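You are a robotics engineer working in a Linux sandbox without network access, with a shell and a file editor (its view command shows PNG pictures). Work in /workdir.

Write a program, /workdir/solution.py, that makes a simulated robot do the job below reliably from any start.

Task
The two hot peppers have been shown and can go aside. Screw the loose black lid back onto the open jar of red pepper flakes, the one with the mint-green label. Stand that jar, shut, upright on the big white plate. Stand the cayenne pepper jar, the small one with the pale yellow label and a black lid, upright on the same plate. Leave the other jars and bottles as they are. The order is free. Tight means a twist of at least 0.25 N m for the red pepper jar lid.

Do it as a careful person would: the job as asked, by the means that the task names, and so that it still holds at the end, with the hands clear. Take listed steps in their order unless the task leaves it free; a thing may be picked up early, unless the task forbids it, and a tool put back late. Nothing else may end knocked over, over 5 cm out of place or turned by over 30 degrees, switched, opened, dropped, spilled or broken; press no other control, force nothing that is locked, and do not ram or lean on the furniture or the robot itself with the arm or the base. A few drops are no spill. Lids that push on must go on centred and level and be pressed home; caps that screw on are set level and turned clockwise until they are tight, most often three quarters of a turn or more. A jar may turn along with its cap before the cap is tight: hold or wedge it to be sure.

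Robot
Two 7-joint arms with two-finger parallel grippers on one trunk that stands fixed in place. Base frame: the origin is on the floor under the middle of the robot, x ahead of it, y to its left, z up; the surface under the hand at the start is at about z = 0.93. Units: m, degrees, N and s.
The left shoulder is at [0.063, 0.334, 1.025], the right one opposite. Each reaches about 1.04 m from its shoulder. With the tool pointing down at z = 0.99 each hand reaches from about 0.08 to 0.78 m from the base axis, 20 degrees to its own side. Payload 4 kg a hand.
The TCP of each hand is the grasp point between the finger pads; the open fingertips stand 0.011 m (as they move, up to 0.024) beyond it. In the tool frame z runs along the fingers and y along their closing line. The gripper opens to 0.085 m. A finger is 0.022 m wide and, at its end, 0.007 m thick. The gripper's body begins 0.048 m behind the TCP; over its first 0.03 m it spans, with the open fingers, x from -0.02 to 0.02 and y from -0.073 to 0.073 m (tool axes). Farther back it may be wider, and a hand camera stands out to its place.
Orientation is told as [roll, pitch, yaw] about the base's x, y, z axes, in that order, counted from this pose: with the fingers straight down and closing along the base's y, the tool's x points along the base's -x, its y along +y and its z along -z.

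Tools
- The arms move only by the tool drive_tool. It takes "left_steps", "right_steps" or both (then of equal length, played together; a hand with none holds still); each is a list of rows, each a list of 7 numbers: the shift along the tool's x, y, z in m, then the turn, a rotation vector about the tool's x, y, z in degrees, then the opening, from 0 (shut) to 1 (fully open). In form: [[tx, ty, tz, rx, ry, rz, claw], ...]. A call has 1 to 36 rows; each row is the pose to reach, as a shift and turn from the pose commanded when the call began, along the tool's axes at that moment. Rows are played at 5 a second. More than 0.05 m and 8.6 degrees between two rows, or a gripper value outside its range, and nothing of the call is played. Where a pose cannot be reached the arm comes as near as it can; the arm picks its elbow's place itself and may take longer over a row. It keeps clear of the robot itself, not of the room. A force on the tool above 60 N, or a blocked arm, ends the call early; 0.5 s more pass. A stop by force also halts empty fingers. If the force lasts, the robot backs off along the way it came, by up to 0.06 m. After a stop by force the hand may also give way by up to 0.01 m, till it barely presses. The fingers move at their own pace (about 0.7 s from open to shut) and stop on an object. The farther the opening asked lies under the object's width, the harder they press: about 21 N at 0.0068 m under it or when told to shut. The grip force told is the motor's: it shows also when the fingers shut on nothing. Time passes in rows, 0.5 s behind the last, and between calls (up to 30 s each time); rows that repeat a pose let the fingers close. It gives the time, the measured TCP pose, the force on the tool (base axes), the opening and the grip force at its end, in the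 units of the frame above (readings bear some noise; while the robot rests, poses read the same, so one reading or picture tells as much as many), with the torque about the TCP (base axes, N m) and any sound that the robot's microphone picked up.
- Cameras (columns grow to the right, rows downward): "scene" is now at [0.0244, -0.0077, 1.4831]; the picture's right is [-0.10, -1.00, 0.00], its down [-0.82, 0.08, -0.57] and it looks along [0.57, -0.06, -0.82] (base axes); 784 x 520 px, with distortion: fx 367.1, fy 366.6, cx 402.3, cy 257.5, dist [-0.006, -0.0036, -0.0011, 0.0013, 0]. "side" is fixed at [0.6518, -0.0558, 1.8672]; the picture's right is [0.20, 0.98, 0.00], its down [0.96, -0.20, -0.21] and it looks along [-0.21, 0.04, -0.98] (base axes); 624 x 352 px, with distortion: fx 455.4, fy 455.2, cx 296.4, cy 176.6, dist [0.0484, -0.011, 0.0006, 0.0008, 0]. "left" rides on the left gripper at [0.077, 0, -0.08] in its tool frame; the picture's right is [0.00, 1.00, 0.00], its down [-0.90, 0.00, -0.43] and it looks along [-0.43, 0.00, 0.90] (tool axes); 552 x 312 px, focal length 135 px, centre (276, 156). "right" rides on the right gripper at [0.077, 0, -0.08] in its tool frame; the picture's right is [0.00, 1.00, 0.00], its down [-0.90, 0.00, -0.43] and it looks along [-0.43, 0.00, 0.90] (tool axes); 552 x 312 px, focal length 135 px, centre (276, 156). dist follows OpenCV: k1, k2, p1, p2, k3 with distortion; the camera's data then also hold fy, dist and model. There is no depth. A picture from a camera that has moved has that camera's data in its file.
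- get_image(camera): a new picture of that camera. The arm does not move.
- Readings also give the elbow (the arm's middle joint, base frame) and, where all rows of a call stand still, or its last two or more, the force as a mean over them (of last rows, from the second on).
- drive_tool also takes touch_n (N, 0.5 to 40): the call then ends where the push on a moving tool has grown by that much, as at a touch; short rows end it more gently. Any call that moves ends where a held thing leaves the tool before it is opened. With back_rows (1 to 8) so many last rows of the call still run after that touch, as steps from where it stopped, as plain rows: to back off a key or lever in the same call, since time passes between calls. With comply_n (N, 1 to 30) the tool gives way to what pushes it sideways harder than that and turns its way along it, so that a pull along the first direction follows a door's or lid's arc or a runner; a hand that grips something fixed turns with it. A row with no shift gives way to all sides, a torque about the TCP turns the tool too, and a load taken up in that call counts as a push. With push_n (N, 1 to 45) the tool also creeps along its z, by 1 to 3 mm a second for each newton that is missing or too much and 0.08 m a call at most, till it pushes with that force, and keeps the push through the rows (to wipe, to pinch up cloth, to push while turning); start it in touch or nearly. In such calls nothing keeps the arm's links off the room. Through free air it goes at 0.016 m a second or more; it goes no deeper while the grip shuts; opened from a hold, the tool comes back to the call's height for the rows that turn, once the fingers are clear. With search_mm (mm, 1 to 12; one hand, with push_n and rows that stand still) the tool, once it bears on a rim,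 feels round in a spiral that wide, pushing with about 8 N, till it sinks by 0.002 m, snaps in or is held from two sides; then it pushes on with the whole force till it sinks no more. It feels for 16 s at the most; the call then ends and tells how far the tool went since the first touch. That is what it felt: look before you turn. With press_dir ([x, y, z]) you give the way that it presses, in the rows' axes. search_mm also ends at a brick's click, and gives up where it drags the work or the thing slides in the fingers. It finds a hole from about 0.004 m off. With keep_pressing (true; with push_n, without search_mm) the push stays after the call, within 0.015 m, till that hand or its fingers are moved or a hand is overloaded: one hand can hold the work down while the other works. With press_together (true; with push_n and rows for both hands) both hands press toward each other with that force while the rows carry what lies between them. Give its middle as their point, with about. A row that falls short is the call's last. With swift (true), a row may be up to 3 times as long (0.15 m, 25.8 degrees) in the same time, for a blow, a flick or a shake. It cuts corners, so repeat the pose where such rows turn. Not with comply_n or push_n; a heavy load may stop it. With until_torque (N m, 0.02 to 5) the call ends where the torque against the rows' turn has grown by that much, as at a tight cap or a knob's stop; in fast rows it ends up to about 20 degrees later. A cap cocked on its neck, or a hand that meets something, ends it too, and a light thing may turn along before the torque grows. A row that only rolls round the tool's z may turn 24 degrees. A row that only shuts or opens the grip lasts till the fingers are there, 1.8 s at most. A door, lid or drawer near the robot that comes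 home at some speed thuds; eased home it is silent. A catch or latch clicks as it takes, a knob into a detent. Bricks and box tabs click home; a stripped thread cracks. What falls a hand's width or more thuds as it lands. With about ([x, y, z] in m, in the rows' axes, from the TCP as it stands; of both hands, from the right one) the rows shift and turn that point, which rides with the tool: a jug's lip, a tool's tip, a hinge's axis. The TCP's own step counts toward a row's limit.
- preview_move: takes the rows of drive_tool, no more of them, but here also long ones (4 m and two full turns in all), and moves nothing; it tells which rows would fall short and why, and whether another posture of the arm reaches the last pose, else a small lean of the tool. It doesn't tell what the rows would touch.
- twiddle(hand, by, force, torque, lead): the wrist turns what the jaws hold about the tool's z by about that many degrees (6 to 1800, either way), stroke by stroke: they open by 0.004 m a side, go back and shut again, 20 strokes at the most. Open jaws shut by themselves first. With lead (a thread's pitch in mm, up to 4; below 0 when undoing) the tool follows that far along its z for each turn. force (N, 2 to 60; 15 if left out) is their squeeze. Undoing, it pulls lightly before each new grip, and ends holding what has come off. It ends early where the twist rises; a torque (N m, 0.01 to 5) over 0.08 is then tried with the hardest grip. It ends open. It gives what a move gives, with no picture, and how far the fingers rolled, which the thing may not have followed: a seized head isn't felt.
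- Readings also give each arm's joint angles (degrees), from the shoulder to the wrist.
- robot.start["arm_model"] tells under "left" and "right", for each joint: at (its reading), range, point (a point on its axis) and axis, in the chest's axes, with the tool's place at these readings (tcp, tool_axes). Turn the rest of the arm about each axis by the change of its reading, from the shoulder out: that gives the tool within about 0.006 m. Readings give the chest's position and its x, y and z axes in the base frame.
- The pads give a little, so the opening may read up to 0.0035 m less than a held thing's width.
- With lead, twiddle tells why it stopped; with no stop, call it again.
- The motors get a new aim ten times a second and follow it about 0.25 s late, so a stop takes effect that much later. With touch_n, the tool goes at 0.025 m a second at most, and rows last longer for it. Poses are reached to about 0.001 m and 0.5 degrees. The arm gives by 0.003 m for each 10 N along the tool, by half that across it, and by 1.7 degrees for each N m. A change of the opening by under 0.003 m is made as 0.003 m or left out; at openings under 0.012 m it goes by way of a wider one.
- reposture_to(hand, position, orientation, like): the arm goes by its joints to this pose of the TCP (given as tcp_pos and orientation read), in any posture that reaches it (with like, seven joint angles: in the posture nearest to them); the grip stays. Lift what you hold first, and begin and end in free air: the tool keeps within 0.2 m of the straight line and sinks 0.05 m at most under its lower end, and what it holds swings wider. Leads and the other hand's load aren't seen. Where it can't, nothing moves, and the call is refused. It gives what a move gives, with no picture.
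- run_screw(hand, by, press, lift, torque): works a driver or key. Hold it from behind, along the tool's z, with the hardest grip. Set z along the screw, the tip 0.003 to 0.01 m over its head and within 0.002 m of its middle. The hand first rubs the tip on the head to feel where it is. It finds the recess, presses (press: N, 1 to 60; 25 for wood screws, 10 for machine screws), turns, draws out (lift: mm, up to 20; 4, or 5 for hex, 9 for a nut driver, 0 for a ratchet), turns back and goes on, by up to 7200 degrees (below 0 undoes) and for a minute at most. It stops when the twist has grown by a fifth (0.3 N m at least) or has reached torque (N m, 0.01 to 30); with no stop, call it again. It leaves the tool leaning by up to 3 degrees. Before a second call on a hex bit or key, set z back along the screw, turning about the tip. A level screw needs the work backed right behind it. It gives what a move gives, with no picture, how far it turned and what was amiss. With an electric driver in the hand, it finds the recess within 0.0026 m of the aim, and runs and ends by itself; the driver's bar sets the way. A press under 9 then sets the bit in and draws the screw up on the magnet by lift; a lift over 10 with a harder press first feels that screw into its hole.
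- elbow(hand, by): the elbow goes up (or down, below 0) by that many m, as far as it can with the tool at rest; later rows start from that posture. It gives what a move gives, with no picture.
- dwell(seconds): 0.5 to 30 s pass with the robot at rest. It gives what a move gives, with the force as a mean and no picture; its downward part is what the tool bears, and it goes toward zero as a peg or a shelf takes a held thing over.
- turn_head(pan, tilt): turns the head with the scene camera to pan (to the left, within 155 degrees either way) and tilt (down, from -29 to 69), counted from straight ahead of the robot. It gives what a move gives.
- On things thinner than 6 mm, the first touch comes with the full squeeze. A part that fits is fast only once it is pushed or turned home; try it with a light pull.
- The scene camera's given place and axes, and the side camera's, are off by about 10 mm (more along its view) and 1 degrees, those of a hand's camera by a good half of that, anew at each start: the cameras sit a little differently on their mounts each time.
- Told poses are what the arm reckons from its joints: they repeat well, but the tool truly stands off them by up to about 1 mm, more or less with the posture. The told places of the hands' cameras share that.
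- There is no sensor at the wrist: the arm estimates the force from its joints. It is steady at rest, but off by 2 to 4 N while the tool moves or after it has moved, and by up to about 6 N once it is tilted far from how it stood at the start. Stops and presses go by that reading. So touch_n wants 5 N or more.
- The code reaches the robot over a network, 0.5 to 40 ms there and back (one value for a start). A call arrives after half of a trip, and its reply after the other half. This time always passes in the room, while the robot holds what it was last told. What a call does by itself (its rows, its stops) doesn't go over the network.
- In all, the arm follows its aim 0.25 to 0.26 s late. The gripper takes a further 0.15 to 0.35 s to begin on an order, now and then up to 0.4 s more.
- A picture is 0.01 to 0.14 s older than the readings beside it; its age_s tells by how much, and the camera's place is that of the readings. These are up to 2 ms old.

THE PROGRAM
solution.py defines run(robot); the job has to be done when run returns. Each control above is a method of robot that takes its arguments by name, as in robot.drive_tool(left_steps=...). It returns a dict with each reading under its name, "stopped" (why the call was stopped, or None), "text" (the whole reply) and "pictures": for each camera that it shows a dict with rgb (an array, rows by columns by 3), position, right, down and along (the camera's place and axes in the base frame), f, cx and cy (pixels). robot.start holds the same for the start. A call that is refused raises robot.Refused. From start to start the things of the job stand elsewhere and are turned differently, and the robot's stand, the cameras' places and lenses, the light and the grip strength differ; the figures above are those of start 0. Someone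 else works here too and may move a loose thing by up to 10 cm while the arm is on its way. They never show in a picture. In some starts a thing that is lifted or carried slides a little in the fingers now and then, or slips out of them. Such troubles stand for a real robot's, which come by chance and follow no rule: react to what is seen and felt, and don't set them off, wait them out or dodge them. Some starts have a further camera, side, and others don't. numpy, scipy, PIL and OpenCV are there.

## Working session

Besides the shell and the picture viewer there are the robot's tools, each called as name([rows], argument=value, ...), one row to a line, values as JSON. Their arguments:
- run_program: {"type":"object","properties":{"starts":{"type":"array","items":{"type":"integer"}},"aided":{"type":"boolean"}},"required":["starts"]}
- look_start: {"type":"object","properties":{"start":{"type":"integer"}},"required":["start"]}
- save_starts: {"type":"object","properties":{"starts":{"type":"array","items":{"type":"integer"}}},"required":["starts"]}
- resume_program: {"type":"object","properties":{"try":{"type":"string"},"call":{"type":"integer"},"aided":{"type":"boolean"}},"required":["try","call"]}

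Start 0 reads:
time: 0.0
left_tcp_pos: [0.3597, 0.1103, 1.1444]
left_orientation: [0.0, -0.1, 0.0]
left_contact_force: [0.0, 0.0, 0.0]
left_wrist_torque: [0.0, 0.0, 0.0]
left_width: 0.0853
left_grasp_force: 0.2
left_joint angles: [36.0, 7.8, -0.1, 80.0, 0.1, 92.2, 143.9]
left_elbow: [0.1101, 0.3009, 1.442]
right_tcp_pos: [0.3422, -0.156, 1.2266]
right_orientation: [0.1, 0.0, 0.0]
right_contact_force: [0.0, 0.0, 0.0]
right_wrist_torque: [0.0, 0.0, 0.0]
right_width: 0.0853
right_grasp_force: 0.0
right_joint angles: [27.0, 4.3, -5.0, 68.7, 0.3, 106.9, 148.2]
right_elbow: [0.09, -0.321, 1.444]
chest position: [-0.0, 0.0, 1.0249]
chest axes: [[1.0, -0.0002, 0.0], [0.0002, 1.0, 0.0], [0.0, 0.0, 1.0]]
head pan, tilt: [-5.5, 55.0]
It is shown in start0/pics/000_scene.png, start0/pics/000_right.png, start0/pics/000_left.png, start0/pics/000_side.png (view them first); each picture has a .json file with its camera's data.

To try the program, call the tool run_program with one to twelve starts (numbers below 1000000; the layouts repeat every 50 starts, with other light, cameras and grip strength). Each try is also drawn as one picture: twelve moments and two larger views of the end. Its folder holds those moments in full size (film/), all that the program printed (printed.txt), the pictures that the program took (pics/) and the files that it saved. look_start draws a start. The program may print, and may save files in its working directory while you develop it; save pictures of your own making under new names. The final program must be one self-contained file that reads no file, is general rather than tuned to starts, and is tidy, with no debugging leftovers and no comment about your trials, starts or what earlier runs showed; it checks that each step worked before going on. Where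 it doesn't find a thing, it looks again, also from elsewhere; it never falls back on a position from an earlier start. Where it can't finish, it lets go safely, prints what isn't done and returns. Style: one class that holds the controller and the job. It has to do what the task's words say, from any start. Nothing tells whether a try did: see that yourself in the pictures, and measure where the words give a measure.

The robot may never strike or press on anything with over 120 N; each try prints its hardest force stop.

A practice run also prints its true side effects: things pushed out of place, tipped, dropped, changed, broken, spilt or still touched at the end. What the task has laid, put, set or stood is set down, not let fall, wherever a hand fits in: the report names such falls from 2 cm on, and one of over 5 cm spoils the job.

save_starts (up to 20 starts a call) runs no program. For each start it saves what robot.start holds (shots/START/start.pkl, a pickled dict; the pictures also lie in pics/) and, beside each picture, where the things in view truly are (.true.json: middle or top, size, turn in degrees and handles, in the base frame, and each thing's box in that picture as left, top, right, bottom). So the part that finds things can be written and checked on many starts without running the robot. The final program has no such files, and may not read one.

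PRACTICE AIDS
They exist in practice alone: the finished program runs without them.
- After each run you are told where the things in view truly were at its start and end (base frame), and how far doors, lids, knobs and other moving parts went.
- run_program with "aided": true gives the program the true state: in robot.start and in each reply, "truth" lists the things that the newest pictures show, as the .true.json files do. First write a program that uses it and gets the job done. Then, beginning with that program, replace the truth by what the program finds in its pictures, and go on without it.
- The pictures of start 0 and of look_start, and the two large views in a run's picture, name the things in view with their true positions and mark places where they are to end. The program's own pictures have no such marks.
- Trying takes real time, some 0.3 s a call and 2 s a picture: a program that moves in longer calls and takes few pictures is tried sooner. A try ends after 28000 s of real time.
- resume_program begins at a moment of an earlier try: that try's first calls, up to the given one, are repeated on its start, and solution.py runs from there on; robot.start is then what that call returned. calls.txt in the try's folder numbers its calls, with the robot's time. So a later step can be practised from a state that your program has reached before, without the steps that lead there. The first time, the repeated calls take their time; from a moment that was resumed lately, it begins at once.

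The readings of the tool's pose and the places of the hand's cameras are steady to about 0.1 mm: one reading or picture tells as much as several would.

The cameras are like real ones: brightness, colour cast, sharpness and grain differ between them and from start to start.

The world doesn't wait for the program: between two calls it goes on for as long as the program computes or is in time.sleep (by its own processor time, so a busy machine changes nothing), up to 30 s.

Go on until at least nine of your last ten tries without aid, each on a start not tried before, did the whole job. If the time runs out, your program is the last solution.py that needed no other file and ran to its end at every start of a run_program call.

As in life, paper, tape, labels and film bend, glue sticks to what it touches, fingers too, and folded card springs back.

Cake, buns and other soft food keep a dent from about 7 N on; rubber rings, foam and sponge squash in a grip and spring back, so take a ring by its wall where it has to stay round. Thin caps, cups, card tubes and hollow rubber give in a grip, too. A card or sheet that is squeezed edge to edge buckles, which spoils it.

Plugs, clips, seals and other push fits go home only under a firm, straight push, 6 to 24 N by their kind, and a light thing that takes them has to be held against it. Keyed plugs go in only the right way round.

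```bash
cd /workdir && ls -laR . | head -50 && cat start0/pics/*.json && nproc && free -g && python3 -c "import cv2, scipy, numpy, sys; print(cv2.__version__, scipy.__version__, numpy.__version__, sys.version)"; pip list 2>/dev/null
```

```text
.:
total 16
drwxr-xr-x  4 agent agent 4096 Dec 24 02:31 .
drwxr-xr-x 22 root  root  4096 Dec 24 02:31 ..
drwxr-xr-x  2 agent agent 4096 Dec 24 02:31 pics
drwxr-xr-x  3 agent agent 4096 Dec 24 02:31 start0

./pics:
total 8
drwxr-xr-x 2 agent agent 4096 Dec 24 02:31 .
drwxr-xr-x 4 agent agent 4096 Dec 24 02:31 ..

./start0:
total 12
drwxr-xr-x 3 agent agent 4096 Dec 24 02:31 .
drwxr-xr-x 4 agent agent 4096 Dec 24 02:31 ..
drwxr-xr-x 2 agent agent 4096 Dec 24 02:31 pics

./start0/pics:
total 1708
drwxr-xr-x 2 agent agent   4096 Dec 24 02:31 .
drwxr-xr-x 3 agent agent   4096 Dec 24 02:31 ..
-rw-r--r-- 1 agent agent    192 Jan  1  1970 000_left.json
-rw-r--r-- 1 agent agent 284465 Jan  1  1970 000_left.png
-rw-r--r-- 1 agent agent    195 Jan  1  1970 000_right.json
-rw-r--r-- 1 agent agent 280503 Jan  1  1970 000_right.png
-rw-r--r-- 1 agent agent    277 Jan  1  1970 000_scene.json
-rw-r--r-- 1 agent agent 735286 Jan  1  1970 000_scene.png
-rw-r--r-- 1 agent agent    275 Jan  1  1970 000_side.json
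-rw-r--r-- 1 agent agent 414408 Jan  1  1970 000_side.png
{"position": [0.2829, 0.1115, 1.2238], "right": [-0.0013, 1.0, 0.0027], "down": [0.9027, 0.0, 0.4303], "along": [0.4303, 0.0031, -0.9027], "f": 135.4, "cx": 276.0, "cy": 156.0, "age_s": 0.111}{"position": [0.2655, -0.1561, 1.3069], "right": [-0.0008, 1.0, 0.0035], "down": [0.903, -0.0008, 0.4297], "along": [0.4297, 0.0035, -0.903], "f": 135.4, "cx": 276.0, "cy": 156.0, "age_s": 0.115}{"position": [0.0244, -0.0077, 1.4831], "right": [-0.0959, -0.9954, 0.0], "down": [-0.8152, 0.0785, -0.5739], "along": [0.5712, -0.055, -0.819], "f": 367.1, "cx": 402.3, "cy": 257.5, "fy": 366.6, "dist": [-0.006, -0.0036, -0.0011, 0.0013, 0], "model": "radial", "age_s": 0.112}{"position": [0.6518, -0.0558, 1.8672], "right": [0.2033, 0.9791, 0.0], "down": [0.9569, -0.1987, -0.2119], "along": [-0.2074, 0.0431, -0.9773], "f": 455.4, "cx": 296.4, "cy": 176.6, "fy": 455.2, "dist": [0.0484, -0.011, 0.0006, 0.0008, 0], "model": "radial", "age_s": 0.109}2
               total        used        free      shared  buff/cache   available
Mem:               3           0           3           0           0           3
Swap:              0           0           0
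4.12.0 1.16.1 2.3.5 3.13.15 (main, Aug  5 2026, 12:25:43) [GCC 15.3.0]
```

View /workdir/start0/pics/000_scene.png

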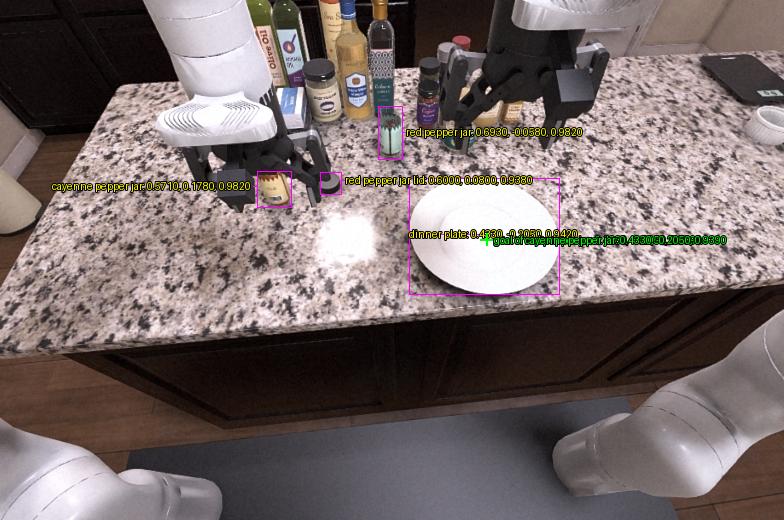

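View /workdir/start0/pics/000_right.png

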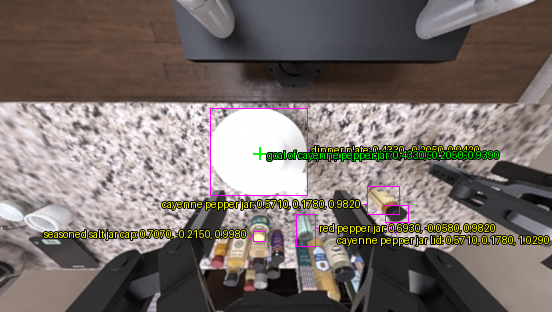

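View /workdir/start0/pics/000_left.png

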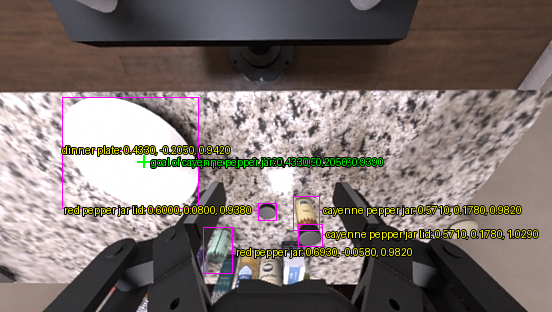

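View /workdir/start0/pics/000_side.png

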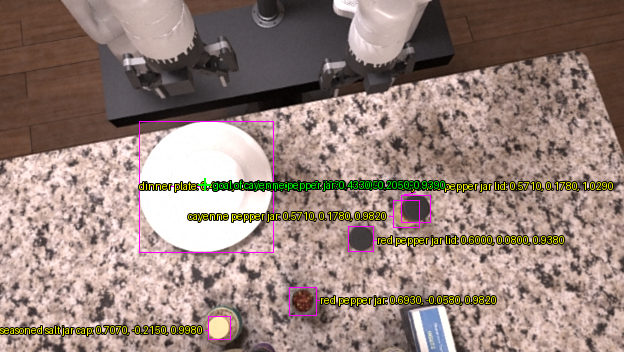

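save_starts(starts=[0,1,2,3,4,5,6,7,8,9,10,11,12,13,14,15,16,17,18,19])

```text
shots/0: start.pkl, pics/000_scene.true.json, pics/000_right.true.json, pics/000_left.true.json, pics/000_side.true.json
shots/1: start.pkl, pics/000_scene.true.json, pics/000_right.true.json, pics/000_left.true.json, pics/000_side.true.json
shots/2: start.pkl, pics/000_scene.true.json, pics/000_right.true.json, pics/000_left.true.json, pics/000_side.true.json
shots/3: start.pkl, pics/000_scene.true.json, pics/000_right.true.json, pics/000_left.true.json, pics/000_side.true.json
shots/4: start.pkl, pics/000_scene.true.json, pics/000_right.true.json, pics/000_left.true.json, pics/000_side.true.json
shots/5: start.pkl, pics/000_scene.true.json, pics/000_right.true.json, pics/000_left.true.json, pics/000_side.true.json
shots/6: start.pkl, pics/000_scene.true.json, pics/000_right.true.json, pics/000_left.true.json, pics/000_side.true.json
shots/7: start.pkl, pics/000_scene.true.json, pics/000_right.true.json, pics/000_left.true.json, pics/000_side.true.json
shots/8: start.pkl, pics/000_scene.true.json, pics/000_right.true.json, pics/000_left.true.json, pics/000_side.true.json
shots/9: start.pkl, pics/000_scene.true.json, pics/000_right.true.json, pics/000_left.true.json, pics/000_side.true.json
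shots/10: start.pkl, pics/000_scene.true.json, pics/000_right.true.json, pics/000_left.true.json, pics/000_side.true.json
shots/11: start.pkl, pics/000_scene.true.json, pics/000_right.true.json, pics/000_left.true.json, pics/000_side.true.json
shots/12: start.pkl, pics/000_scene.true.json, pics/000_right.true.json, pics/000_left.true.json, pics/000_side.true.json
shots/13: start.pkl, pics/000_scene.true.json, pics/000_right.true.json, pics/000_left.true.json, pics/000_side.true.json
shots/14: start.pkl, pics/000_scene.true.json, pics/000_right.true.json, pics/000_left.true.json, pics/000_side.true.json
shots/15: start.pkl, pics/000_scene.true.json, pics/000_right.true.json, pics/000_left.true.json, pics/000_side.true.json
shots/16: start.pkl, pics/000_scene.true.json, pics/000_right.true.json, pics/000_left.true.json, pics/000_side.true.json
shots/17: start.pkl, pics/000_scene.true.json, pics/000_right.true.json, pics/000_left.true.json, pics/000_side.true.json
shots/18: start.pkl, pics/000_scene.true.json, pics/000_right.true.json, pics/000_left.true.json, pics/000_side.true.json
shots/19: start.pkl, pics/000_scene.true.json, pics/000_right.true.json, pics/000_left.true.json, pics/000_side.true.json
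```

```bash
cd /workdir && ls -R shots/0 && for c in scene right left side; do echo $c; cat shots/0/pics/000_$c.true.json; echo; done; python3 -c "
import pickle
d=pickle.load(open('shots/0/start.pkl','rb'))
for k,v in d.items():
    if k=='pictures':
        for c,p in v.items(): print(c,{a:(b if a!='rgb' else b.shape) for a,b in p.items()})
    else: print(repr(k),repr(v))
"
```

```text
shots/0:
pics
start.pkl

shots/0/pics:
000_left.json
000_left.png
000_left.true.json
000_right.json
000_right.png
000_right.true.json
000_scene.json
000_scene.png
000_scene.true.json
000_side.json
000_side.png
000_side.true.json
scene
{"time_s": 0.0, "things": [{"name": "red pepper jar", "centre": [0.693, -0.058, 0.982], "size": [0.048, 0.048, 0.103], "yaw": 84.0, "tilt": 0, "foot_top_z": [0.93, 1.033], "box": [378, 106, 402, 159]}, {"name": "dinner plate", "centre": [0.433, -0.205, 0.942], "size": [0.27, 0.266, 0.025], "yaw": -175.0, "tilt": 0, "foot_top_z": [0.93, 0.955], "box": [409, 178, 559, 294]}, {"name": "cayenne pepper jar", "centre": [0.571, 0.178, 0.982], "size": [0.048, 0.048, 0.103], "yaw": 154.0, "tilt": 0, "foot_top_z": [0.93, 1.033], "box": [257, 171, 291, 207]}, {"name": "cayenne pepper jar lid", "centre": [0.571, 0.178, 1.029], "size": [0.049, 0.049, 0.016], "yaw": 154.0, "tilt": 0, "foot_top_z": [1.021, 1.037]}, {"name": "red pepper jar lid", "centre": [0.6, 0.08, 0.938], "size": [0.049, 0.049, 0.016], "yaw": -90.0, "tilt": 0, "foot_top_z": [0.93, 0.946], "box": [320, 172, 341, 194]}, {"name": "seasoned salt jar cap", "centre": [0.707, -0.215, 0.998], "size": [0.038, 0.037, 0.013], "yaw": -88.0, "tilt": 0, "foot_top_z": [0.991, 1.004]}]}
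right
{"time_s": 0.0, "things": [{"name": "red pepper jar", "centre": [0.693, -0.058, 0.982], "size": [0.048, 0.048, 0.103], "yaw": 84.0, "tilt": 0, "foot_top_z": [0.93, 1.033], "box": [296, 214, 315, 246]}, {"name": "dinner plate", "centre": [0.433, -0.205, 0.942], "size": [0.27, 0.266, 0.025], "yaw": -175.0, "tilt": 0, "foot_top_z": [0.93, 0.955], "box": [210, 108, 307, 195]}, {"name": "cayenne pepper jar", "centre": [0.571, 0.178, 0.982], "size": [0.048, 0.048, 0.103], "yaw": 154.0, "tilt": 0, "foot_top_z": [0.93, 1.033], "box": [367, 186, 399, 214]}, {"name": "cayenne pepper jar lid", "centre": [0.571, 0.178, 1.029], "size": [0.049, 0.049, 0.016], "yaw": 154.0, "tilt": 0, "foot_top_z": [1.021, 1.037], "box": [385, 205, 408, 222]}, {"name": "red pepper jar lid", "centre": [0.6, 0.08, 0.938], "size": [0.049, 0.049, 0.016], "yaw": -90.0, "tilt": 0, "foot_top_z": [0.93, 0.946]}, {"name": "seasoned salt jar cap", "centre": [0.707, -0.215, 0.998], "size": [0.038, 0.037, 0.013], "yaw": -88.0, "tilt": 0, "foot_top_z": [0.991, 1.004], "box": [253, 231, 265, 241]}]}
left
{"time_s": 0.0, "things": [{"name": "red pepper jar", "centre": [0.693, -0.058, 0.982], "size": [0.048, 0.048, 0.103], "yaw": 84.0, "tilt": 0, "foot_top_z": [0.93, 1.033], "box": [203, 227, 232, 273]}, {"name": "dinner plate", "centre": [0.433, -0.205, 0.942], "size": [0.27, 0.266, 0.025], "yaw": -175.0, "tilt": 0, "foot_top_z": [0.93, 0.955], "box": [62, 97, 198, 208]}, {"name": "cayenne pepper jar", "centre": [0.571, 0.178, 0.982], "size": [0.048, 0.048, 0.103], "yaw": 154.0, "tilt": 0, "foot_top_z": [0.93, 1.033], "box": [293, 196, 319, 230]}, {"name": "cayenne pepper jar lid", "centre": [0.571, 0.178, 1.029], "size": [0.049, 0.049, 0.016], "yaw": 154.0, "tilt": 0, "foot_top_z": [1.021, 1.037], "box": [298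, 224, 322, 246]}, {"name": "red pepper jar lid", "centre": [0.6, 0.08, 0.938], "size": [0.049, 0.049, 0.016], "yaw": -90.0, "tilt": 0, "foot_top_z": [0.93, 0.946], "box": [258, 203, 276, 220]}, {"name": "seasoned salt jar cap", "centre": [0.707, -0.215, 0.998], "size": [0.038, 0.037, 0.013], "yaw": -88.0, "tilt": 0, "foot_top_z": [0.991, 1.004]}]}
side
{"time_s": 0.0, "things": [{"name": "red pepper jar", "centre": [0.693, -0.058, 0.982], "size": [0.048, 0.048, 0.103], "yaw": 84.0, "tilt": 0, "foot_top_z": [0.93, 1.033], "box": [289, 287, 316, 315]}, {"name": "dinner plate", "centre": [0.433, -0.205, 0.942], "size": [0.27, 0.266, 0.025], "yaw": -175.0, "tilt": 0, "foot_top_z": [0.93, 0.955], "box": [139, 121, 273, 252]}, {"name": "cayenne pepper jar", "centre": [0.571, 0.178, 0.982], "size": [0.048, 0.048, 0.103], "yaw": 154.0, "tilt": 0, "foot_top_z": [0.93, 1.033], "box": [393, 200, 419, 227]}, {"name": "cayenne pepper jar lid", "centre": [0.571, 0.178, 1.029], "size": [0.049, 0.049, 0.016], "yaw": 154.0, "tilt": 0, "foot_top_z": [1.021, 1.037], "box": [401, 195, 430, 222]}, {"name": "red pepper jar lid", "centre": [0.6, 0.08, 0.938], "size": [0.049, 0.049, 0.016], "yaw": -90.0, "tilt": 0, "foot_top_z": [0.93, 0.946], "box": [348, 226, 373, 251]}, {"name": "seasoned salt jar cap", "centre": [0.707, -0.215, 0.998], "size": [0.038, 0.037, 0.013], "yaw": -88.0, "tilt": 0, "foot_top_z": [0.991, 1.004], "box": [208, 316, 230, 339]}]}
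'stopped' None
'text' 'time: 0.0\nleft_tcp_pos: [0.3597, 0.1103, 1.1444]\nleft_orientation: [0.0, -0.1, 0.0]\nleft_contact_force: [0.0, 0.0, 0.0]\nleft_wrist_torque: [0.0, 0.0, 0.0]\nleft_width: 0.0853\nleft_grasp_force: 0.2\nleft_joint angles: [36.0, 7.8, -0.1, 80.0, 0.1, 92.2, 143.9]\nleft_elbow: [0.1101, 0.3009, 1.442]\nright_tcp_pos: [0.3422, -0.156, 1.2266]\nright_orientation: [0.1, 0.0, 0.0]\nright_contact_force: [0.0, 0.0, 0.0]\nright_wrist_torque: [0.0, 0.0, 0.0]\nright_width: 0.0853\nright_grasp_force: 0.0\nright_joint angles: [27.0, 4.3, -5.0, 68.7, 0.3, 106.9, 148.2]\nright_elbow: [0.09, -0.321, 1.444]\nchest position: [-0.0, 0.0, 1.0249]\nchest axes: [[1.0, -0.0002, 0.0], [0.0002, 1.0, 0.0], [0.0, 0.0, 1.0]]\nhead pan, tilt: [-5.5, 55.0]'
'time' 0.0
'left_tcp_pos' [0.3597, 0.1103, 1.1444]
'left_orientation' [0.0, -0.1, 0.0]
'left_contact_force' [0.0, 0.0, 0.0]
'left_wrist_torque' [0.0, 0.0, 0.0]
'left_width' 0.0853
'left_grasp_force' 0.2
'left_joint angles' [36.0, 7.8, -0.1, 80.0, 0.1, 92.2, 143.9]
'left_elbow' [0.1101, 0.3009, 1.442]
'right_tcp_pos' [0.3422, -0.156, 1.2266]
'right_orientation' [0.1, 0.0, 0.0]
'right_contact_force' [0.0, 0.0, 0.0]
'right_wrist_torque' [0.0, 0.0, 0.0]
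'right_width' 0.0853
'right_grasp_force' 0.0
'right_joint angles' [27.0, 4.3, -5.0, 68.7, 0.3, 106.9, 148.2]
'right_elbow' [0.09, -0.321, 1.444]
'chest position' [-0.0, 0.0, 1.0249]
'chest axes' [[1.0, -0.0002, 0.0], [0.0002, 1.0, 0.0], [0.0, 0.0, 1.0]]
'head pan, tilt' [-5.5, 55.0]
scene {'position': array([ 0.0244, -0.0077,  1.4831]), 'right': array([-0.0959, -0.9954,  0.    ]), 'down': array([-0.8152,  0.0785, -0.5739]), 'along': array([ 0.5712, -0.055 , -0.819 ]), 'f': 367.1, 'cx': 402.3, 'cy': 257.5, 'fy': 366.6, 'dist': array([-0.006 , -0.0036, -0.0011,  0.0013,  0.    ]), 'model': 'radial', 'age_s': 0.112, 'rgb': (520, 784, 3)}
right {'position': array([ 0.2655, -0.1561,  1.3069]), 'right': array([-8.0e-04,  1.0e+00,  3.5e-03]), 'down': array([ 9.030e-01, -8.000e-04,  4.297e-01]), 'along': array([ 0.4297,  0.0035, -0.903 ]), 'f': 135.4, 'cx': 276.0, 'cy': 156.0, 'age_s': 0.115, 'rgb': (312, 552, 3)}
left {'position': array([0.2829, 0.1115, 1.2238]), 'right': array([-0.0013,  1.    ,  0.0027]), 'down': array([0.9027, 0.    , 0.4303]), 'along': array([ 0.4303,  0.0031, -0.9027]), 'f': 135.4, 'cx': 276.0, 'cy': 156.0, 'age_s': 0.111, 'rgb': (312, 552, 3)}
side {'position': array([ 0.6518, -0.0558,  1.8672]), 'right': array([0.2033, 0.9791, 0.    ]), 'down': array([ 0.9569, -0.1987, -0.2119]), 'along': array([-0.2074,  0.0431, -0.9773]), 'f': 455.4, 'cx': 296.4, 'cy': 176.6, 'fy': 455.2, 'dist': array([ 0.0484, -0.011 ,  0.0006,  0.0008,  0.    ]), 'model': 'radial', 'age_s': 0.109, 'rgb': (352, 624, 3)}
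'arm_model' {'left': {'at': [35.99, 7.82, -0.1, 79.95, 0.07, 92.2, 143.91], 'range': [[-175.0, 175.0], [-126.0, 126.0], [-175.0, 175.0], [2.0, 145.0], [-175.0, 175.0], [-117.0, 117.0], [-175.0, 175.0]], 'point': [[0.06, 0.33, -0.1284], [0.0632, 0.3343, 0.0], [0.0901, 0.3227, 0.2084], [0.1095, 0.3007, 0.4168], [0.274, 0.1729, 0.4249], [0.3595, 0.1104, 0.4291], [0.3595, 0.1103, 0.2616]], 'axis': [[0.0, 0.0, -1.0], [0.5877, 0.8091, 0.0], [0.1101, -0.08, 0.9907], [0.589, 0.8081, -0.0002], [0.8075, -0.5886, 0.0388], [0.589, 0.8081, 0.001], [0.0009, 0.0005, -1.0]], 'slides': [False, False, False, False, False, False, False], 'tcp': [0.3596, 0.1104, 0.1196], 'tool_axes': [[-1.0, -0.0001, -0.0009], [-0.0001, 1.0, 0.0005], [0.0009, 0.0005, -1.0]]}, 'right': {'at': [26.98, 4.32, -4.97, 68.73, 0.33, 106.9, 148.15], 'range': [[-175.0, 175.0], [-126.0, 126.0], [-175.0, 175.0], [2.0, 145.0], [-175.0, 175.0], [-117.0, 117.0], [-175.0, 175.0]], 'point': [[0.06, -0.33, -0.1284], [0.0624, -0.3348, 0.0], [0.0795, -0.3333, 0.2098], [0.0902, -0.3207, 0.4196], [0.2562, -0.2101, 0.4805], [0.3422, -0.1566, 0.5114], [0.3422, -0.1562, 0.3439]], 'axis': [[0.0, 0.0, 1.0], [-0.4537, 0.8911, 0.0], [-0.0671, -0.0342, -0.9972], [-0.529, 0.8486, 0.0065], [-0.8127, -0.5044, -0.2917], [-0.5276, 0.8495, 0.001], [-0.0004, -0.0015, 1.0]], 'slides': [False, False, False, False, False, False, False], 'tcp': [0.3423, -0.156, 0.2019], 'tool_axes': [[-1.0, 0.0001, -0.0004], [0.0001, 1.0, 0.0015], [0.0004, 0.0015, -1.0]]}}
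```

```bash
cd /workdir && cat > tab.py <<'E'
import json,glob,pickle,sys,os
for s in sorted(int(x) for x in os.listdir('shots')):
    T={}
    for f in glob.glob(f'shots/{s}/pics/*.true.json'):
        for t in json.load(open(f))['things']: T[t['name']]=t
    d=pickle.load(open(f'shots/{s}/start.pkl','rb'))
    print(s,list(d['pictures']),d['left_tcp_pos'],d['right_tcp_pos'],d['chest position'],d['head pan, tilt'])
    for n,t in sorted(T.items()): print('    ',n,t['centre'],t['size'],t['yaw'],t['foot_top_z'])
E
python3 tab.py
python3 - <<'E'
import cv2,numpy as np
for k in range(0,20,4):
    ims=[cv2.imread(f'/workdir/shots/{s}/pics/000_scene.png') for s in range(k,k+4)]
    print([i.shape for i in ims])
    cv2.imwrite(f'/workdir/pics/m{k}.png',np.vstack([np.hstack(ims[:2]),np.hstack(ims[2:])]))
E
```

```text
0 ['scene', 'right', 'left', 'side'] [0.3597, 0.1103, 1.1444] [0.3422, -0.156, 1.2266] [-0.0, 0.0, 1.0249] [-5.5, 55.0]
     cayenne pepper jar [0.571, 0.178, 0.982] [0.048, 0.048, 0.103] 154.0 [0.93, 1.033]
     cayenne pepper jar lid [0.571, 0.178, 1.029] [0.049, 0.049, 0.016] 154.0 [1.021, 1.037]
     dinner plate [0.433, -0.205, 0.942] [0.27, 0.266, 0.025] -175.0 [0.93, 0.955]
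     red pepper jar [0.693, -0.058, 0.982] [0.048, 0.048, 0.103] 84.0 [0.93, 1.033]
     red pepper jar lid [0.6, 0.08, 0.938] [0.049, 0.049, 0.016] -90.0 [0.93, 0.946]
     seasoned salt jar cap [0.707, -0.215, 0.998] [0.038, 0.037, 0.013] -88.0 [0.991, 1.004]
1 ['scene', 'right', 'left', 'side'] [0.3155, 0.205, 1.2028] [0.3732, -0.052, 1.1639] [-0.0001, 0.0, 1.0248] [4.8, 53.9]
     cajun seasoning jar [0.778, -0.05, 0.98] [0.047, 0.047, 0.101] -90.0 [0.93, 1.031]
     cajun seasoning jar lid [0.778, -0.05, 1.027] [0.048, 0.048, 0.014] -90.0 [1.02, 1.034]
     cayenne pepper jar [0.656, 0.09, 0.982] [0.048, 0.048, 0.103] -57.0 [0.93, 1.033]
     cayenne pepper jar lid [0.656, 0.09, 1.029] [0.049, 0.049, 0.016] -57.0 [1.021, 1.037]
     dijon mustard bottle [0.778, -0.115, 0.991] [0.074, 0.046, 0.121] -89.0 [0.93, 1.051]
     dijon mustard bottle cap [0.778, -0.115, 1.045] [0.04, 0.04, 0.02] -89.0 [1.035, 1.055]
     dinner plate [0.456, -0.2, 0.942] [0.27, 0.266, 0.025] -71.0 [0.93, 0.955]
     red pepper jar [0.782, 0.371, 0.982] [0.048, 0.048, 0.103] 12.0 [0.93, 1.033]
     red pepper jar lid [0.6, 0.18, 0.938] [0.049, 0.049, 0.016] -90.0 [0.93, 0.946]
     seasoned salt jar [0.707, -0.115, 0.965] [0.069, 0.069, 0.071] -88.0 [0.93, 1.001]
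     seasoned salt jar cap [0.707, -0.115, 0.998] [0.038, 0.037, 0.013] -88.0 [0.991, 1.004]
     stone ground mustard bottle cap [0.777, -0.19, 1.086] [0.035, 0.034, 0.019] -92.0 [1.076, 1.095]
2 ['scene', 'right', 'left', 'side'] [0.411, 0.2058, 1.1696] [0.3531, -0.1303, 1.2038] [0.0, -0.0, 1.0249] [-2.7, 50.6]
     balsamic vinegar bottle cap [0.786, -0.005, 1.187] [0.033, 0.033, 0.021] -93.0 [1.176, 1.197]
     butter block [0.749, 0.208, 0.949] [0.071, 0.108, 0.038] -89.0 [0.93, 0.968]
     cajun seasoning jar lid [0.728, -0.101, 1.027] [0.048, 0.048, 0.014] -90.0 [1.02, 1.034]
     cayenne pepper jar [0.629, -0.072, 0.982] [0.048, 0.048, 0.103] 66.0 [0.93, 1.033]
     cayenne pepper jar lid [0.629, -0.072, 1.029] [0.049, 0.049, 0.016] 66.0 [1.021, 1.037]
     dijon mustard bottle cap [0.728, -0.166, 1.045] [0.04, 0.04, 0.02] -89.0 [1.035, 1.055]
     dinner plate [0.406, -0.098, 0.942] [0.27, 0.266, 0.025] 83.0 [0.93, 0.955]
     red pepper jar [0.667, 0.052, 0.982] [0.048, 0.048, 0.103] -128.0 [0.93, 1.033]
     red pepper jar lid [0.55, 0.13, 0.938] [0.049, 0.049, 0.016] -90.0 [0.93, 0.946]
     seasoned salt jar [0.657, -0.165, 0.965] [0.069, 0.069, 0.071] -88.0 [0.93, 1.001]
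     seasoned salt jar cap [0.657, -0.165, 0.998] [0.038, 0.037, 0.013] -88.0 [0.991, 1.004]
     stone ground mustard bottle cap [0.726, -0.24, 1.086] [0.035, 0.034, 0.019] -92.0 [1.076, 1.095]
     tallow jar lid [0.797, 0.136, 1.045] [0.073, 0.072, 0.015] -77.0 [1.037, 1.052]
     white wine vinegar bottle [0.791, 0.059, 1.062] [0.068, 0.068, 0.264] -85.0 [0.93, 1.194]
     white wine vinegar bottle cap [0.791, 0.059, 1.188] [0.033, 0.032, 0.02] -85.0 [1.178, 1.198]
3 ['scene', 'right', 'left', 'side'] [0.4091, 0.2092, 1.1689] [0.3701, -0.0682, 1.1704] [-0.0001, -0.0001, 1.0249] [-4.1, 42.4]
     butter block [0.749, 0.258, 0.949] [0.071, 0.108, 0.038] -89.0 [0.93, 0.968]
     cajun seasoning jar [0.728, -0.05, 0.98] [0.047, 0.047, 0.101] -90.0 [0.93, 1.031]
     cajun seasoning jar lid [0.728, -0.05, 1.027] [0.048, 0.048, 0.014] -90.0 [1.02, 1.034]
     cayenne pepper jar [0.671, 0.359, 0.982] [0.048, 0.048, 0.103] -156.0 [0.93, 1.033]
     cayenne pepper jar lid [0.671, 0.359, 1.029] [0.049, 0.049, 0.016] -156.0 [1.021, 1.037]
     dijon mustard bottle [0.728, -0.115, 0.991] [0.074, 0.046, 0.121] -89.0 [0.93, 1.051]
     dijon mustard bottle cap [0.728, -0.115, 1.045] [0.04, 0.04, 0.02] -89.0 [1.035, 1.055]
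     dinner plate [0.462, -0.277, 0.942] [0.27, 0.266, 0.025] 177.0 [0.93, 0.955]
     red pepper jar [0.692, 0.066, 0.982] [0.048, 0.048, 0.103] 108.0 [0.93, 1.033]
     red pepper jar lid [0.55, 0.18, 0.938] [0.049, 0.049, 0.016] -90.0 [0.93, 0.946]
     seasoned salt jar [0.657, -0.115, 0.965] [0.069, 0.069, 0.071] -88.0 [0.93, 1.001]
     seasoned salt jar cap [0.657, -0.115, 0.998] [0.038, 0.037, 0.013] -88.0 [0.991, 1.004]
     stone ground mustard bottle cap [0.727, -0.19, 1.086] [0.035, 0.034, 0.019] -92.0 [1.076, 1.095]
     tallow jar lid [0.797, 0.186, 1.045] [0.073, 0.072, 0.015] -77.0 [1.037, 1.052]
     white wine vinegar bottle cap [0.791, 0.109, 1.188] [0.033, 0.032, 0.02] -85.0 [1.178, 1.198]
4 ['scene', 'right', 'left', 'side'] [0.344, 0.153, 1.2021] [0.36, -0.1086, 1.144] [0.0001, 0.0003, 1.025] [-10.9, 49.0]
     balsamic vinegar bottle cap [0.786, -0.005, 1.187] [0.033, 0.033, 0.021] -93.0 [1.176, 1.197]
     cajun seasoning jar [0.728, -0.101, 0.98] [0.047, 0.047, 0.101] -90.0 [0.93, 1.031]
     cajun seasoning jar lid [0.728, -0.101, 1.027] [0.048, 0.048, 0.014] -90.0 [1.02, 1.034]
     cayenne pepper jar [0.61, 0.26, 0.982] [0.048, 0.048, 0.103] 136.0 [0.93, 1.033]
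     cayenne pepper jar lid [0.61, 0.26, 1.029] [0.049, 0.049, 0.016] 136.0 [1.021, 1.037]
     curry powder jar lid [0.735, -0.305, 1.036] [0.045, 0.044, 0.014] -92.0 [1.029, 1.043]
     dijon mustard bottle [0.728, -0.166, 0.991] [0.074, 0.046, 0.121] -89.0 [0.93, 1.051]
     dijon mustard bottle cap [0.728, -0.166, 1.045] [0.04, 0.04, 0.02] -89.0 [1.035, 1.055]
     dinner plate [0.417, -0.254, 0.942] [0.27, 0.266, 0.025] 13.0 [0.93, 0.955]
     red pepper jar [0.666, -0.019, 0.982] [0.048, 0.048, 0.103] 64.0 [0.93, 1.033]
     red pepper jar lid [0.55, 0.13, 0.938] [0.049, 0.049, 0.016] -90.0 [0.93, 0.946]
     seasoned salt jar [0.657, -0.165, 0.965] [0.069, 0.069, 0.071] -88.0 [0.93, 1.001]
     seasoned salt jar cap [0.657, -0.165, 0.998] [0.038, 0.037, 0.013] -88.0 [0.991, 1.004]
     stone ground mustard bottle [0.726, -0.24, 1.011] [0.072, 0.043, 0.162] -92.0 [0.93, 1.092]
     stone ground mustard bottle cap [0.726, -0.24, 1.086] [0.035, 0.034, 0.019] -92.0 [1.076, 1.095]
5 ['scene', 'right', 'left', 'side'] [0.3816, 0.2564, 1.1444] [0.3555, -0.1218, 1.2016] [-0.0001, -0.0, 1.0247] [-13.3, 51.1]
     butter block [0.749, 0.208, 0.949] [0.071, 0.108, 0.038] -89.0 [0.93, 0.968]
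     cajun seasoning jar [0.728, -0.1, 0.98] [0.047, 0.047, 0.101] -90.0 [0.93, 1.031]
     cajun seasoning jar lid [0.728, -0.1, 1.027] [0.048, 0.048, 0.014] -90.0 [1.02, 1.034]
     cayenne pepper jar [0.686, 0.006, 0.982] [0.048, 0.048, 0.103] 118.0 [0.93, 1.033]
     cayenne pepper jar lid [0.686, 0.006, 1.029] [0.049, 0.049, 0.016] 117.0 [1.021, 1.037]
     dijon mustard bottle [0.728, -0.165, 0.991] [0.074, 0.046, 0.121] -89.0 [0.93, 1.051]
     dijon mustard bottle cap [0.728, -0.165, 1.045] [0.04, 0.04, 0.02] -89.0 [1.035, 1.055]
     dinner plate [0.345, -0.332, 0.942] [0.27, 0.266, 0.025] -94.0 [0.93, 0.955]
     red pepper jar [0.635, 0.245, 0.982] [0.048, 0.048, 0.103] -97.0 [0.93, 1.033]
     red pepper jar lid [0.55, 0.13, 0.938] [0.049, 0.049, 0.016] -90.0 [0.93, 0.946]
     seasoned salt jar [0.657, -0.165, 0.965] [0.069, 0.069, 0.071] -88.0 [0.93, 1.001]
     seasoned salt jar cap [0.657, -0.165, 0.998] [0.038, 0.037, 0.013] -88.0 [0.991, 1.004]
     stone ground mustard bottle [0.727, -0.24, 1.011] [0.072, 0.043, 0.162] -92.0 [0.93, 1.092]
     stone ground mustard bottle cap [0.727, -0.24, 1.086] [0.035, 0.034, 0.019] -92.0 [1.076, 1.095]
     tallow jar lid [0.797, 0.136, 1.045] [0.073, 0.072, 0.015] -77.0 [1.037, 1.052]
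6 ['scene', 'right', 'left', 'side'] [0.3411, 0.1569, 1.1703] [0.3502, -0.138, 1.2004] [-0.0002, -0.0001, 1.0247] [-10.4, 50.7]
     cajun seasoning jar [0.728, -0.101, 0.98] [0.047, 0.047, 0.101] -90.0 [0.93, 1.031]
     cajun seasoning jar lid [0.728, -0.101, 1.027] [0.048, 0.048, 0.014] -90.0 [1.02, 1.034]
     cayenne pepper jar [0.594, 0.223, 0.982] [0.048, 0.048, 0.103] -174.0 [0.93, 1.033]
     cayenne pepper jar lid [0.594, 0.223, 1.029] [0.049, 0.049, 0.016] -174.0 [1.021, 1.037]
     curry powder jar lid [0.735, -0.305, 1.036] [0.045, 0.044, 0.014] -92.0 [1.029, 1.043]
     dijon mustard bottle [0.728, -0.166, 0.991] [0.074, 0.046, 0.121] -89.0 [0.93, 1.051]
     dijon mustard bottle cap [0.728, -0.166, 1.045] [0.04, 0.04, 0.02] -89.0 [1.035, 1.055]
     dinner plate [0.369, -0.146, 0.942] [0.27, 0.266, 0.025] 101.0 [0.93, 0.955]
     red pepper jar [0.69, 0.074, 0.982] [0.048, 0.048, 0.103] -103.0 [0.93, 1.033]
     red pepper jar lid [0.55, 0.13, 0.938] [0.049, 0.049, 0.016] -90.0 [0.93, 0.946]
     seasoned salt jar [0.657, -0.165, 0.965] [0.069, 0.069, 0.071] -88.0 [0.93, 1.001]
     seasoned salt jar cap [0.657, -0.165, 0.998] [0.038, 0.037, 0.013] -88.0 [0.991, 1.004]
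     stone ground mustard bottle [0.726, -0.24, 1.011] [0.072, 0.043, 0.162] -92.0 [0.93, 1.092]
     stone ground mustard bottle cap [0.726, -0.24, 1.086] [0.035, 0.034, 0.019] -92.0 [1.076, 1.095]
7 ['scene', 'right', 'left', 'side'] [0.432, 0.1575, 1.1441] [0.3554, -0.124, 1.1815] [-0.0001, -0.0, 1.0247] [-12.1, 59.5]
     balsamic vinegar bottle cap [0.786, -0.004, 1.187] [0.033, 0.033, 0.021] -93.0 [1.176, 1.197]
     butter block [0.749, 0.208, 0.949] [0.071, 0.108, 0.038] -89.0 [0.93, 0.968]
     cayenne pepper jar [0.568, 0.231, 0.982] [0.048, 0.048, 0.103] 87.0 [0.93, 1.033]
     cayenne pepper jar lid [0.568, 0.231, 1.029] [0.049, 0.049, 0.016] 87.0 [1.021, 1.037]
     dijon mustard bottle cap [0.728, -0.165, 1.045] [0.04, 0.04, 0.02] -89.0 [1.035, 1.055]
     dinner plate [0.385, -0.371, 0.942] [0.27, 0.266, 0.025] -20.0 [0.93, 0.955]
     red pepper jar [0.638, 0.06, 0.982] [0.048, 0.048, 0.103] -136.0 [0.93, 1.033]
     red pepper jar lid [0.55, 0.13, 0.938] [0.049, 0.049, 0.016] -90.0 [0.93, 0.946]
     seasoned salt jar [0.657, -0.165, 0.965] [0.069, 0.069, 0.071] -88.0 [0.93, 1.001]
     seasoned salt jar cap [0.657, -0.165, 0.998] [0.038, 0.037, 0.013] -88.0 [0.991, 1.004]
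     stone ground mustard bottle cap [0.727, -0.24, 1.086] [0.035, 0.034, 0.019] -92.0 [1.076, 1.095]
     tallow jar [0.797, 0.136, 0.989] [0.072, 0.072, 0.119] -77.0 [0.93, 1.049]
     tallow jar lid [0.797, 0.136, 1.045] [0.073, 0.072, 0.015] -77.0 [1.037, 1.052]
     white wine vinegar bottle [0.791, 0.059, 1.062] [0.068, 0.068, 0.264] -85.0 [0.93, 1.194]
     white wine vinegar bottle cap [0.791, 0.059, 1.188] [0.033, 0.032, 0.02] -85.0 [1.178, 1.198]
8 ['scene', 'right', 'left', 'side'] [0.3242, 0.1905, 1.2055] [0.4354, -0.1468, 1.1437] [-0.0, 0.0001, 1.0249] [-6.9, 54.3]
     balsamic vinegar bottle [0.786, -0.005, 1.062] [0.054, 0.054, 0.264] -93.0 [0.93, 1.194]
     balsamic vinegar bottle cap [0.786, -0.005, 1.187] [0.033, 0.033, 0.021] -93.0 [1.176, 1.197]
     cajun seasoning jar [0.728, -0.101, 0.98] [0.047, 0.047, 0.101] -90.0 [0.93, 1.031]
     cajun seasoning jar lid [0.728, -0.101, 1.027] [0.048, 0.048, 0.014] -90.0 [1.02, 1.034]
     cayenne pepper jar [0.773, 0.336, 0.982] [0.048, 0.048, 0.103] 175.0 [0.93, 1.033]
     curry powder jar [0.735, -0.305, 0.985] [0.048, 0.048, 0.11] -92.0 [0.93, 1.04]
     curry powder jar lid [0.735, -0.305, 1.036] [0.045, 0.044, 0.014] -92.0 [1.029, 1.043]
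     dijon mustard bottle [0.728, -0.166, 0.991] [0.074, 0.046, 0.121] -89.0 [0.93, 1.051]
     dijon mustard bottle cap [0.728, -0.166, 1.045] [0.04, 0.04, 0.02] -89.0 [1.035, 1.055]
     dinner plate [0.416, -0.203, 0.942] [0.27, 0.266, 0.025] 20.0 [0.93, 0.955]
     red pepper jar [0.642, 0.069, 0.982] [0.048, 0.048, 0.103] -164.0 [0.93, 1.033]
     red pepper jar lid [0.55, 0.13, 0.938] [0.049, 0.049, 0.016] -90.0 [0.93, 0.946]
     seasoned salt jar [0.657, -0.165, 0.965] [0.069, 0.069, 0.071] -88.0 [0.93, 1.001]
     seasoned salt jar cap [0.657, -0.165, 0.998] [0.038, 0.037, 0.013] -88.0 [0.991, 1.004]
     stone ground mustard bottle [0.726, -0.24, 1.011] [0.072, 0.043, 0.162] -92.0 [0.93, 1.092]
     stone ground mustard bottle cap [0.726, -0.24, 1.086] [0.035, 0.034, 0.019] -92.0 [1.076, 1.095]
9 ['scene', 'right', 'left', 'side'] [0.4264, 0.1729, 1.1442] [0.3555, -0.1231, 1.1908] [0.0, -0.0001, 1.0249] [12.7, 43.3]
     avocado oil bottle [0.369, -0.14, 1.067] [0.057, 0.057, 0.273] 78.0 [0.93, 1.203]
     avocado oil bottle cap [0.369, -0.14, 1.196] [0.033, 0.033, 0.022] 78.0 [1.185, 1.207]
     balsamic vinegar bottle [0.464, 0.054, 1.062] [0.054, 0.054, 0.264] 87.0 [0.93, 1.194]
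     balsamic vinegar bottle cap [0.464, 0.054, 1.187] [0.033, 0.033, 0.021] 87.0 [1.176, 1.197]
     cajun seasoning jar lid [0.522, 0.15, 1.027] [0.048, 0.048, 0.014] 90.0 [1.02, 1.034]
     cayenne pepper jar [0.538, 0.076, 0.982] [0.048, 0.048, 0.103] 148.0 [0.93, 1.033]
     dijon mustard bottle cap [0.522, 0.215, 1.045] [0.04, 0.04, 0.02] 91.0 [1.035, 1.055]
     dinner plate [0.862, 0.11, 0.942] [0.27, 0.266, 0.025] -7.0 [0.93, 0.955]
[(520, 784, 3), (520, 784, 3), (520, 784, 3), (520, 784, 3)]
[(520, 784, 3), (520, 784, 3), (520, 784, 3), (520, 784, 3)]
[(520, 784, 3), (520, 784, 3), (520, 784, 3), (520, 784, 3)]
[(520, 784, 3), (520, 784, 3), (520, 784, 3), (520, 784, 3)]
[(520, 784, 3), (520, 784, 3), (520, 784, 3), (520, 784, 3)]Traceback (most recent call last):
  File "/workdir/tab.py", line 8, in <module>
    for n,t in sorted(T.items()): print('    ',n,t['centre'],t['size'],t['yaw'],t['foot_top_z'])
                                                             ~^^^^^^^^
KeyError: 'size'
```

```bash
cd /workdir && cat > tab.py <<'E'
import json,glob,pickle,sys,os
for s in sorted(int(x) for x in os.listdir('shots')):
    if len(sys.argv)>1 and s<int(sys.argv[1]): continue
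    T={}
    for f in glob.glob(f'shots/{s}/pics/*.true.json'):
        for t in json.load(open(f))['things']: T[t['name']]=t
    d=pickle.load(open(f'shots/{s}/start.pkl','rb'))
    g=lambda n:(T[n].get('centre') or T[n].get('top'))[:2] if n in T else None
    print(s,len(d['pictures']),'jar',g('red pepper jar'),'lid',g('red pepper jar lid'),'cay',g('cayenne pepper jar'),'plate',g('dinner plate'),'salt',g('seasoned salt jar cap'))
    for n,t in T.items():
        if 'size' not in t: print('     ',t)
E
python3 tab.py
```

```text
0 4 jar [0.693, -0.058] lid [0.6, 0.08] cay [0.571, 0.178] plate [0.433, -0.205] salt [0.707, -0.215]
1 4 jar [0.782, 0.371] lid [0.6, 0.18] cay [0.656, 0.09] plate [0.456, -0.2] salt [0.707, -0.115]
2 4 jar [0.667, 0.052] lid [0.55, 0.13] cay [0.629, -0.072] plate [0.406, -0.098] salt [0.657, -0.165]
3 4 jar [0.692, 0.066] lid [0.55, 0.18] cay [0.671, 0.359] plate [0.462, -0.277] salt [0.657, -0.115]
4 4 jar [0.666, -0.019] lid [0.55, 0.13] cay [0.61, 0.26] plate [0.417, -0.254] salt [0.657, -0.165]
5 4 jar [0.635, 0.245] lid [0.55, 0.13] cay [0.686, 0.006] plate [0.345, -0.332] salt [0.657, -0.165]
6 4 jar [0.69, 0.074] lid [0.55, 0.13] cay [0.594, 0.223] plate [0.369, -0.146] salt [0.657, -0.165]
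7 4 jar [0.638, 0.06] lid [0.55, 0.13] cay [0.568, 0.231] plate [0.385, -0.371] salt [0.657, -0.165]
8 4 jar [0.642, 0.069] lid [0.55, 0.13] cay [0.773, 0.336] plate [0.416, -0.203] salt [0.657, -0.165]
9 4 jar [0.322, 0.037] lid None cay [0.538, 0.076] plate [0.862, 0.11] salt None
      {'name': 'grinder head', 'centre': [0.392, 0.216, 1.022], 'handles': [[0.392, 0.216, 1.014]], 'moves': 'turns', 'axis': [0.0, 0.0, 1.0], 'pivot': [0.392, 0.216, 1.005], 'now': -0.0, 'shut_open': [0.0, 360.0], 'box': [288, 104, 308, 121]}
10 4 jar [0.683, 0.172] lid [0.55, 0.18] cay [0.746, 0.338] plate [0.42, -0.044] salt [0.657, -0.115]
11 4 jar [0.709, 0.1] lid [0.55, 0.18] cay [0.7, 0.349] plate [0.369, -0.217] salt [0.657, -0.115]
12 4 jar [0.759, 0.353] lid [0.55, 0.18] cay [0.653, 0.1] plate [0.391, -0.191] salt [0.657, -0.115]
13 4 jar [0.654, -0.005] lid [0.55, 0.13] cay [0.585, 0.293] plate [0.348, 0.064] salt None
14 4 jar [0.862, 0.251] lid [0.6, 0.08] cay [0.726, 0.326] plate [0.437, -0.196] salt [0.707, -0.215]
15 4 jar [0.671, 0.257] lid [0.6, 0.13] cay [0.657, 0.035] plate [0.49, -0.371] salt [0.707, -0.165]
16 4 jar [0.643, -0.047] lid [0.55, 0.08] cay [0.604, 0.165] plate [0.399, -0.212] salt [0.657, -0.215]
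17 4 jar [0.735, 0.357] lid [0.6, 0.18] cay [0.585, 0.298] plate [0.476, -0.174] salt [0.707, -0.115]
18 4 jar [0.953, 0.029] lid [0.6, 0.18] cay [0.752, 0.178] plate [0.452, -0.196] salt [0.707, -0.115]
19 4 jar [0.698, 0.121] lid [0.55, 0.13] cay [0.795, 0.315] plate [0.436, -0.338] salt [0.657, -0.165]
```

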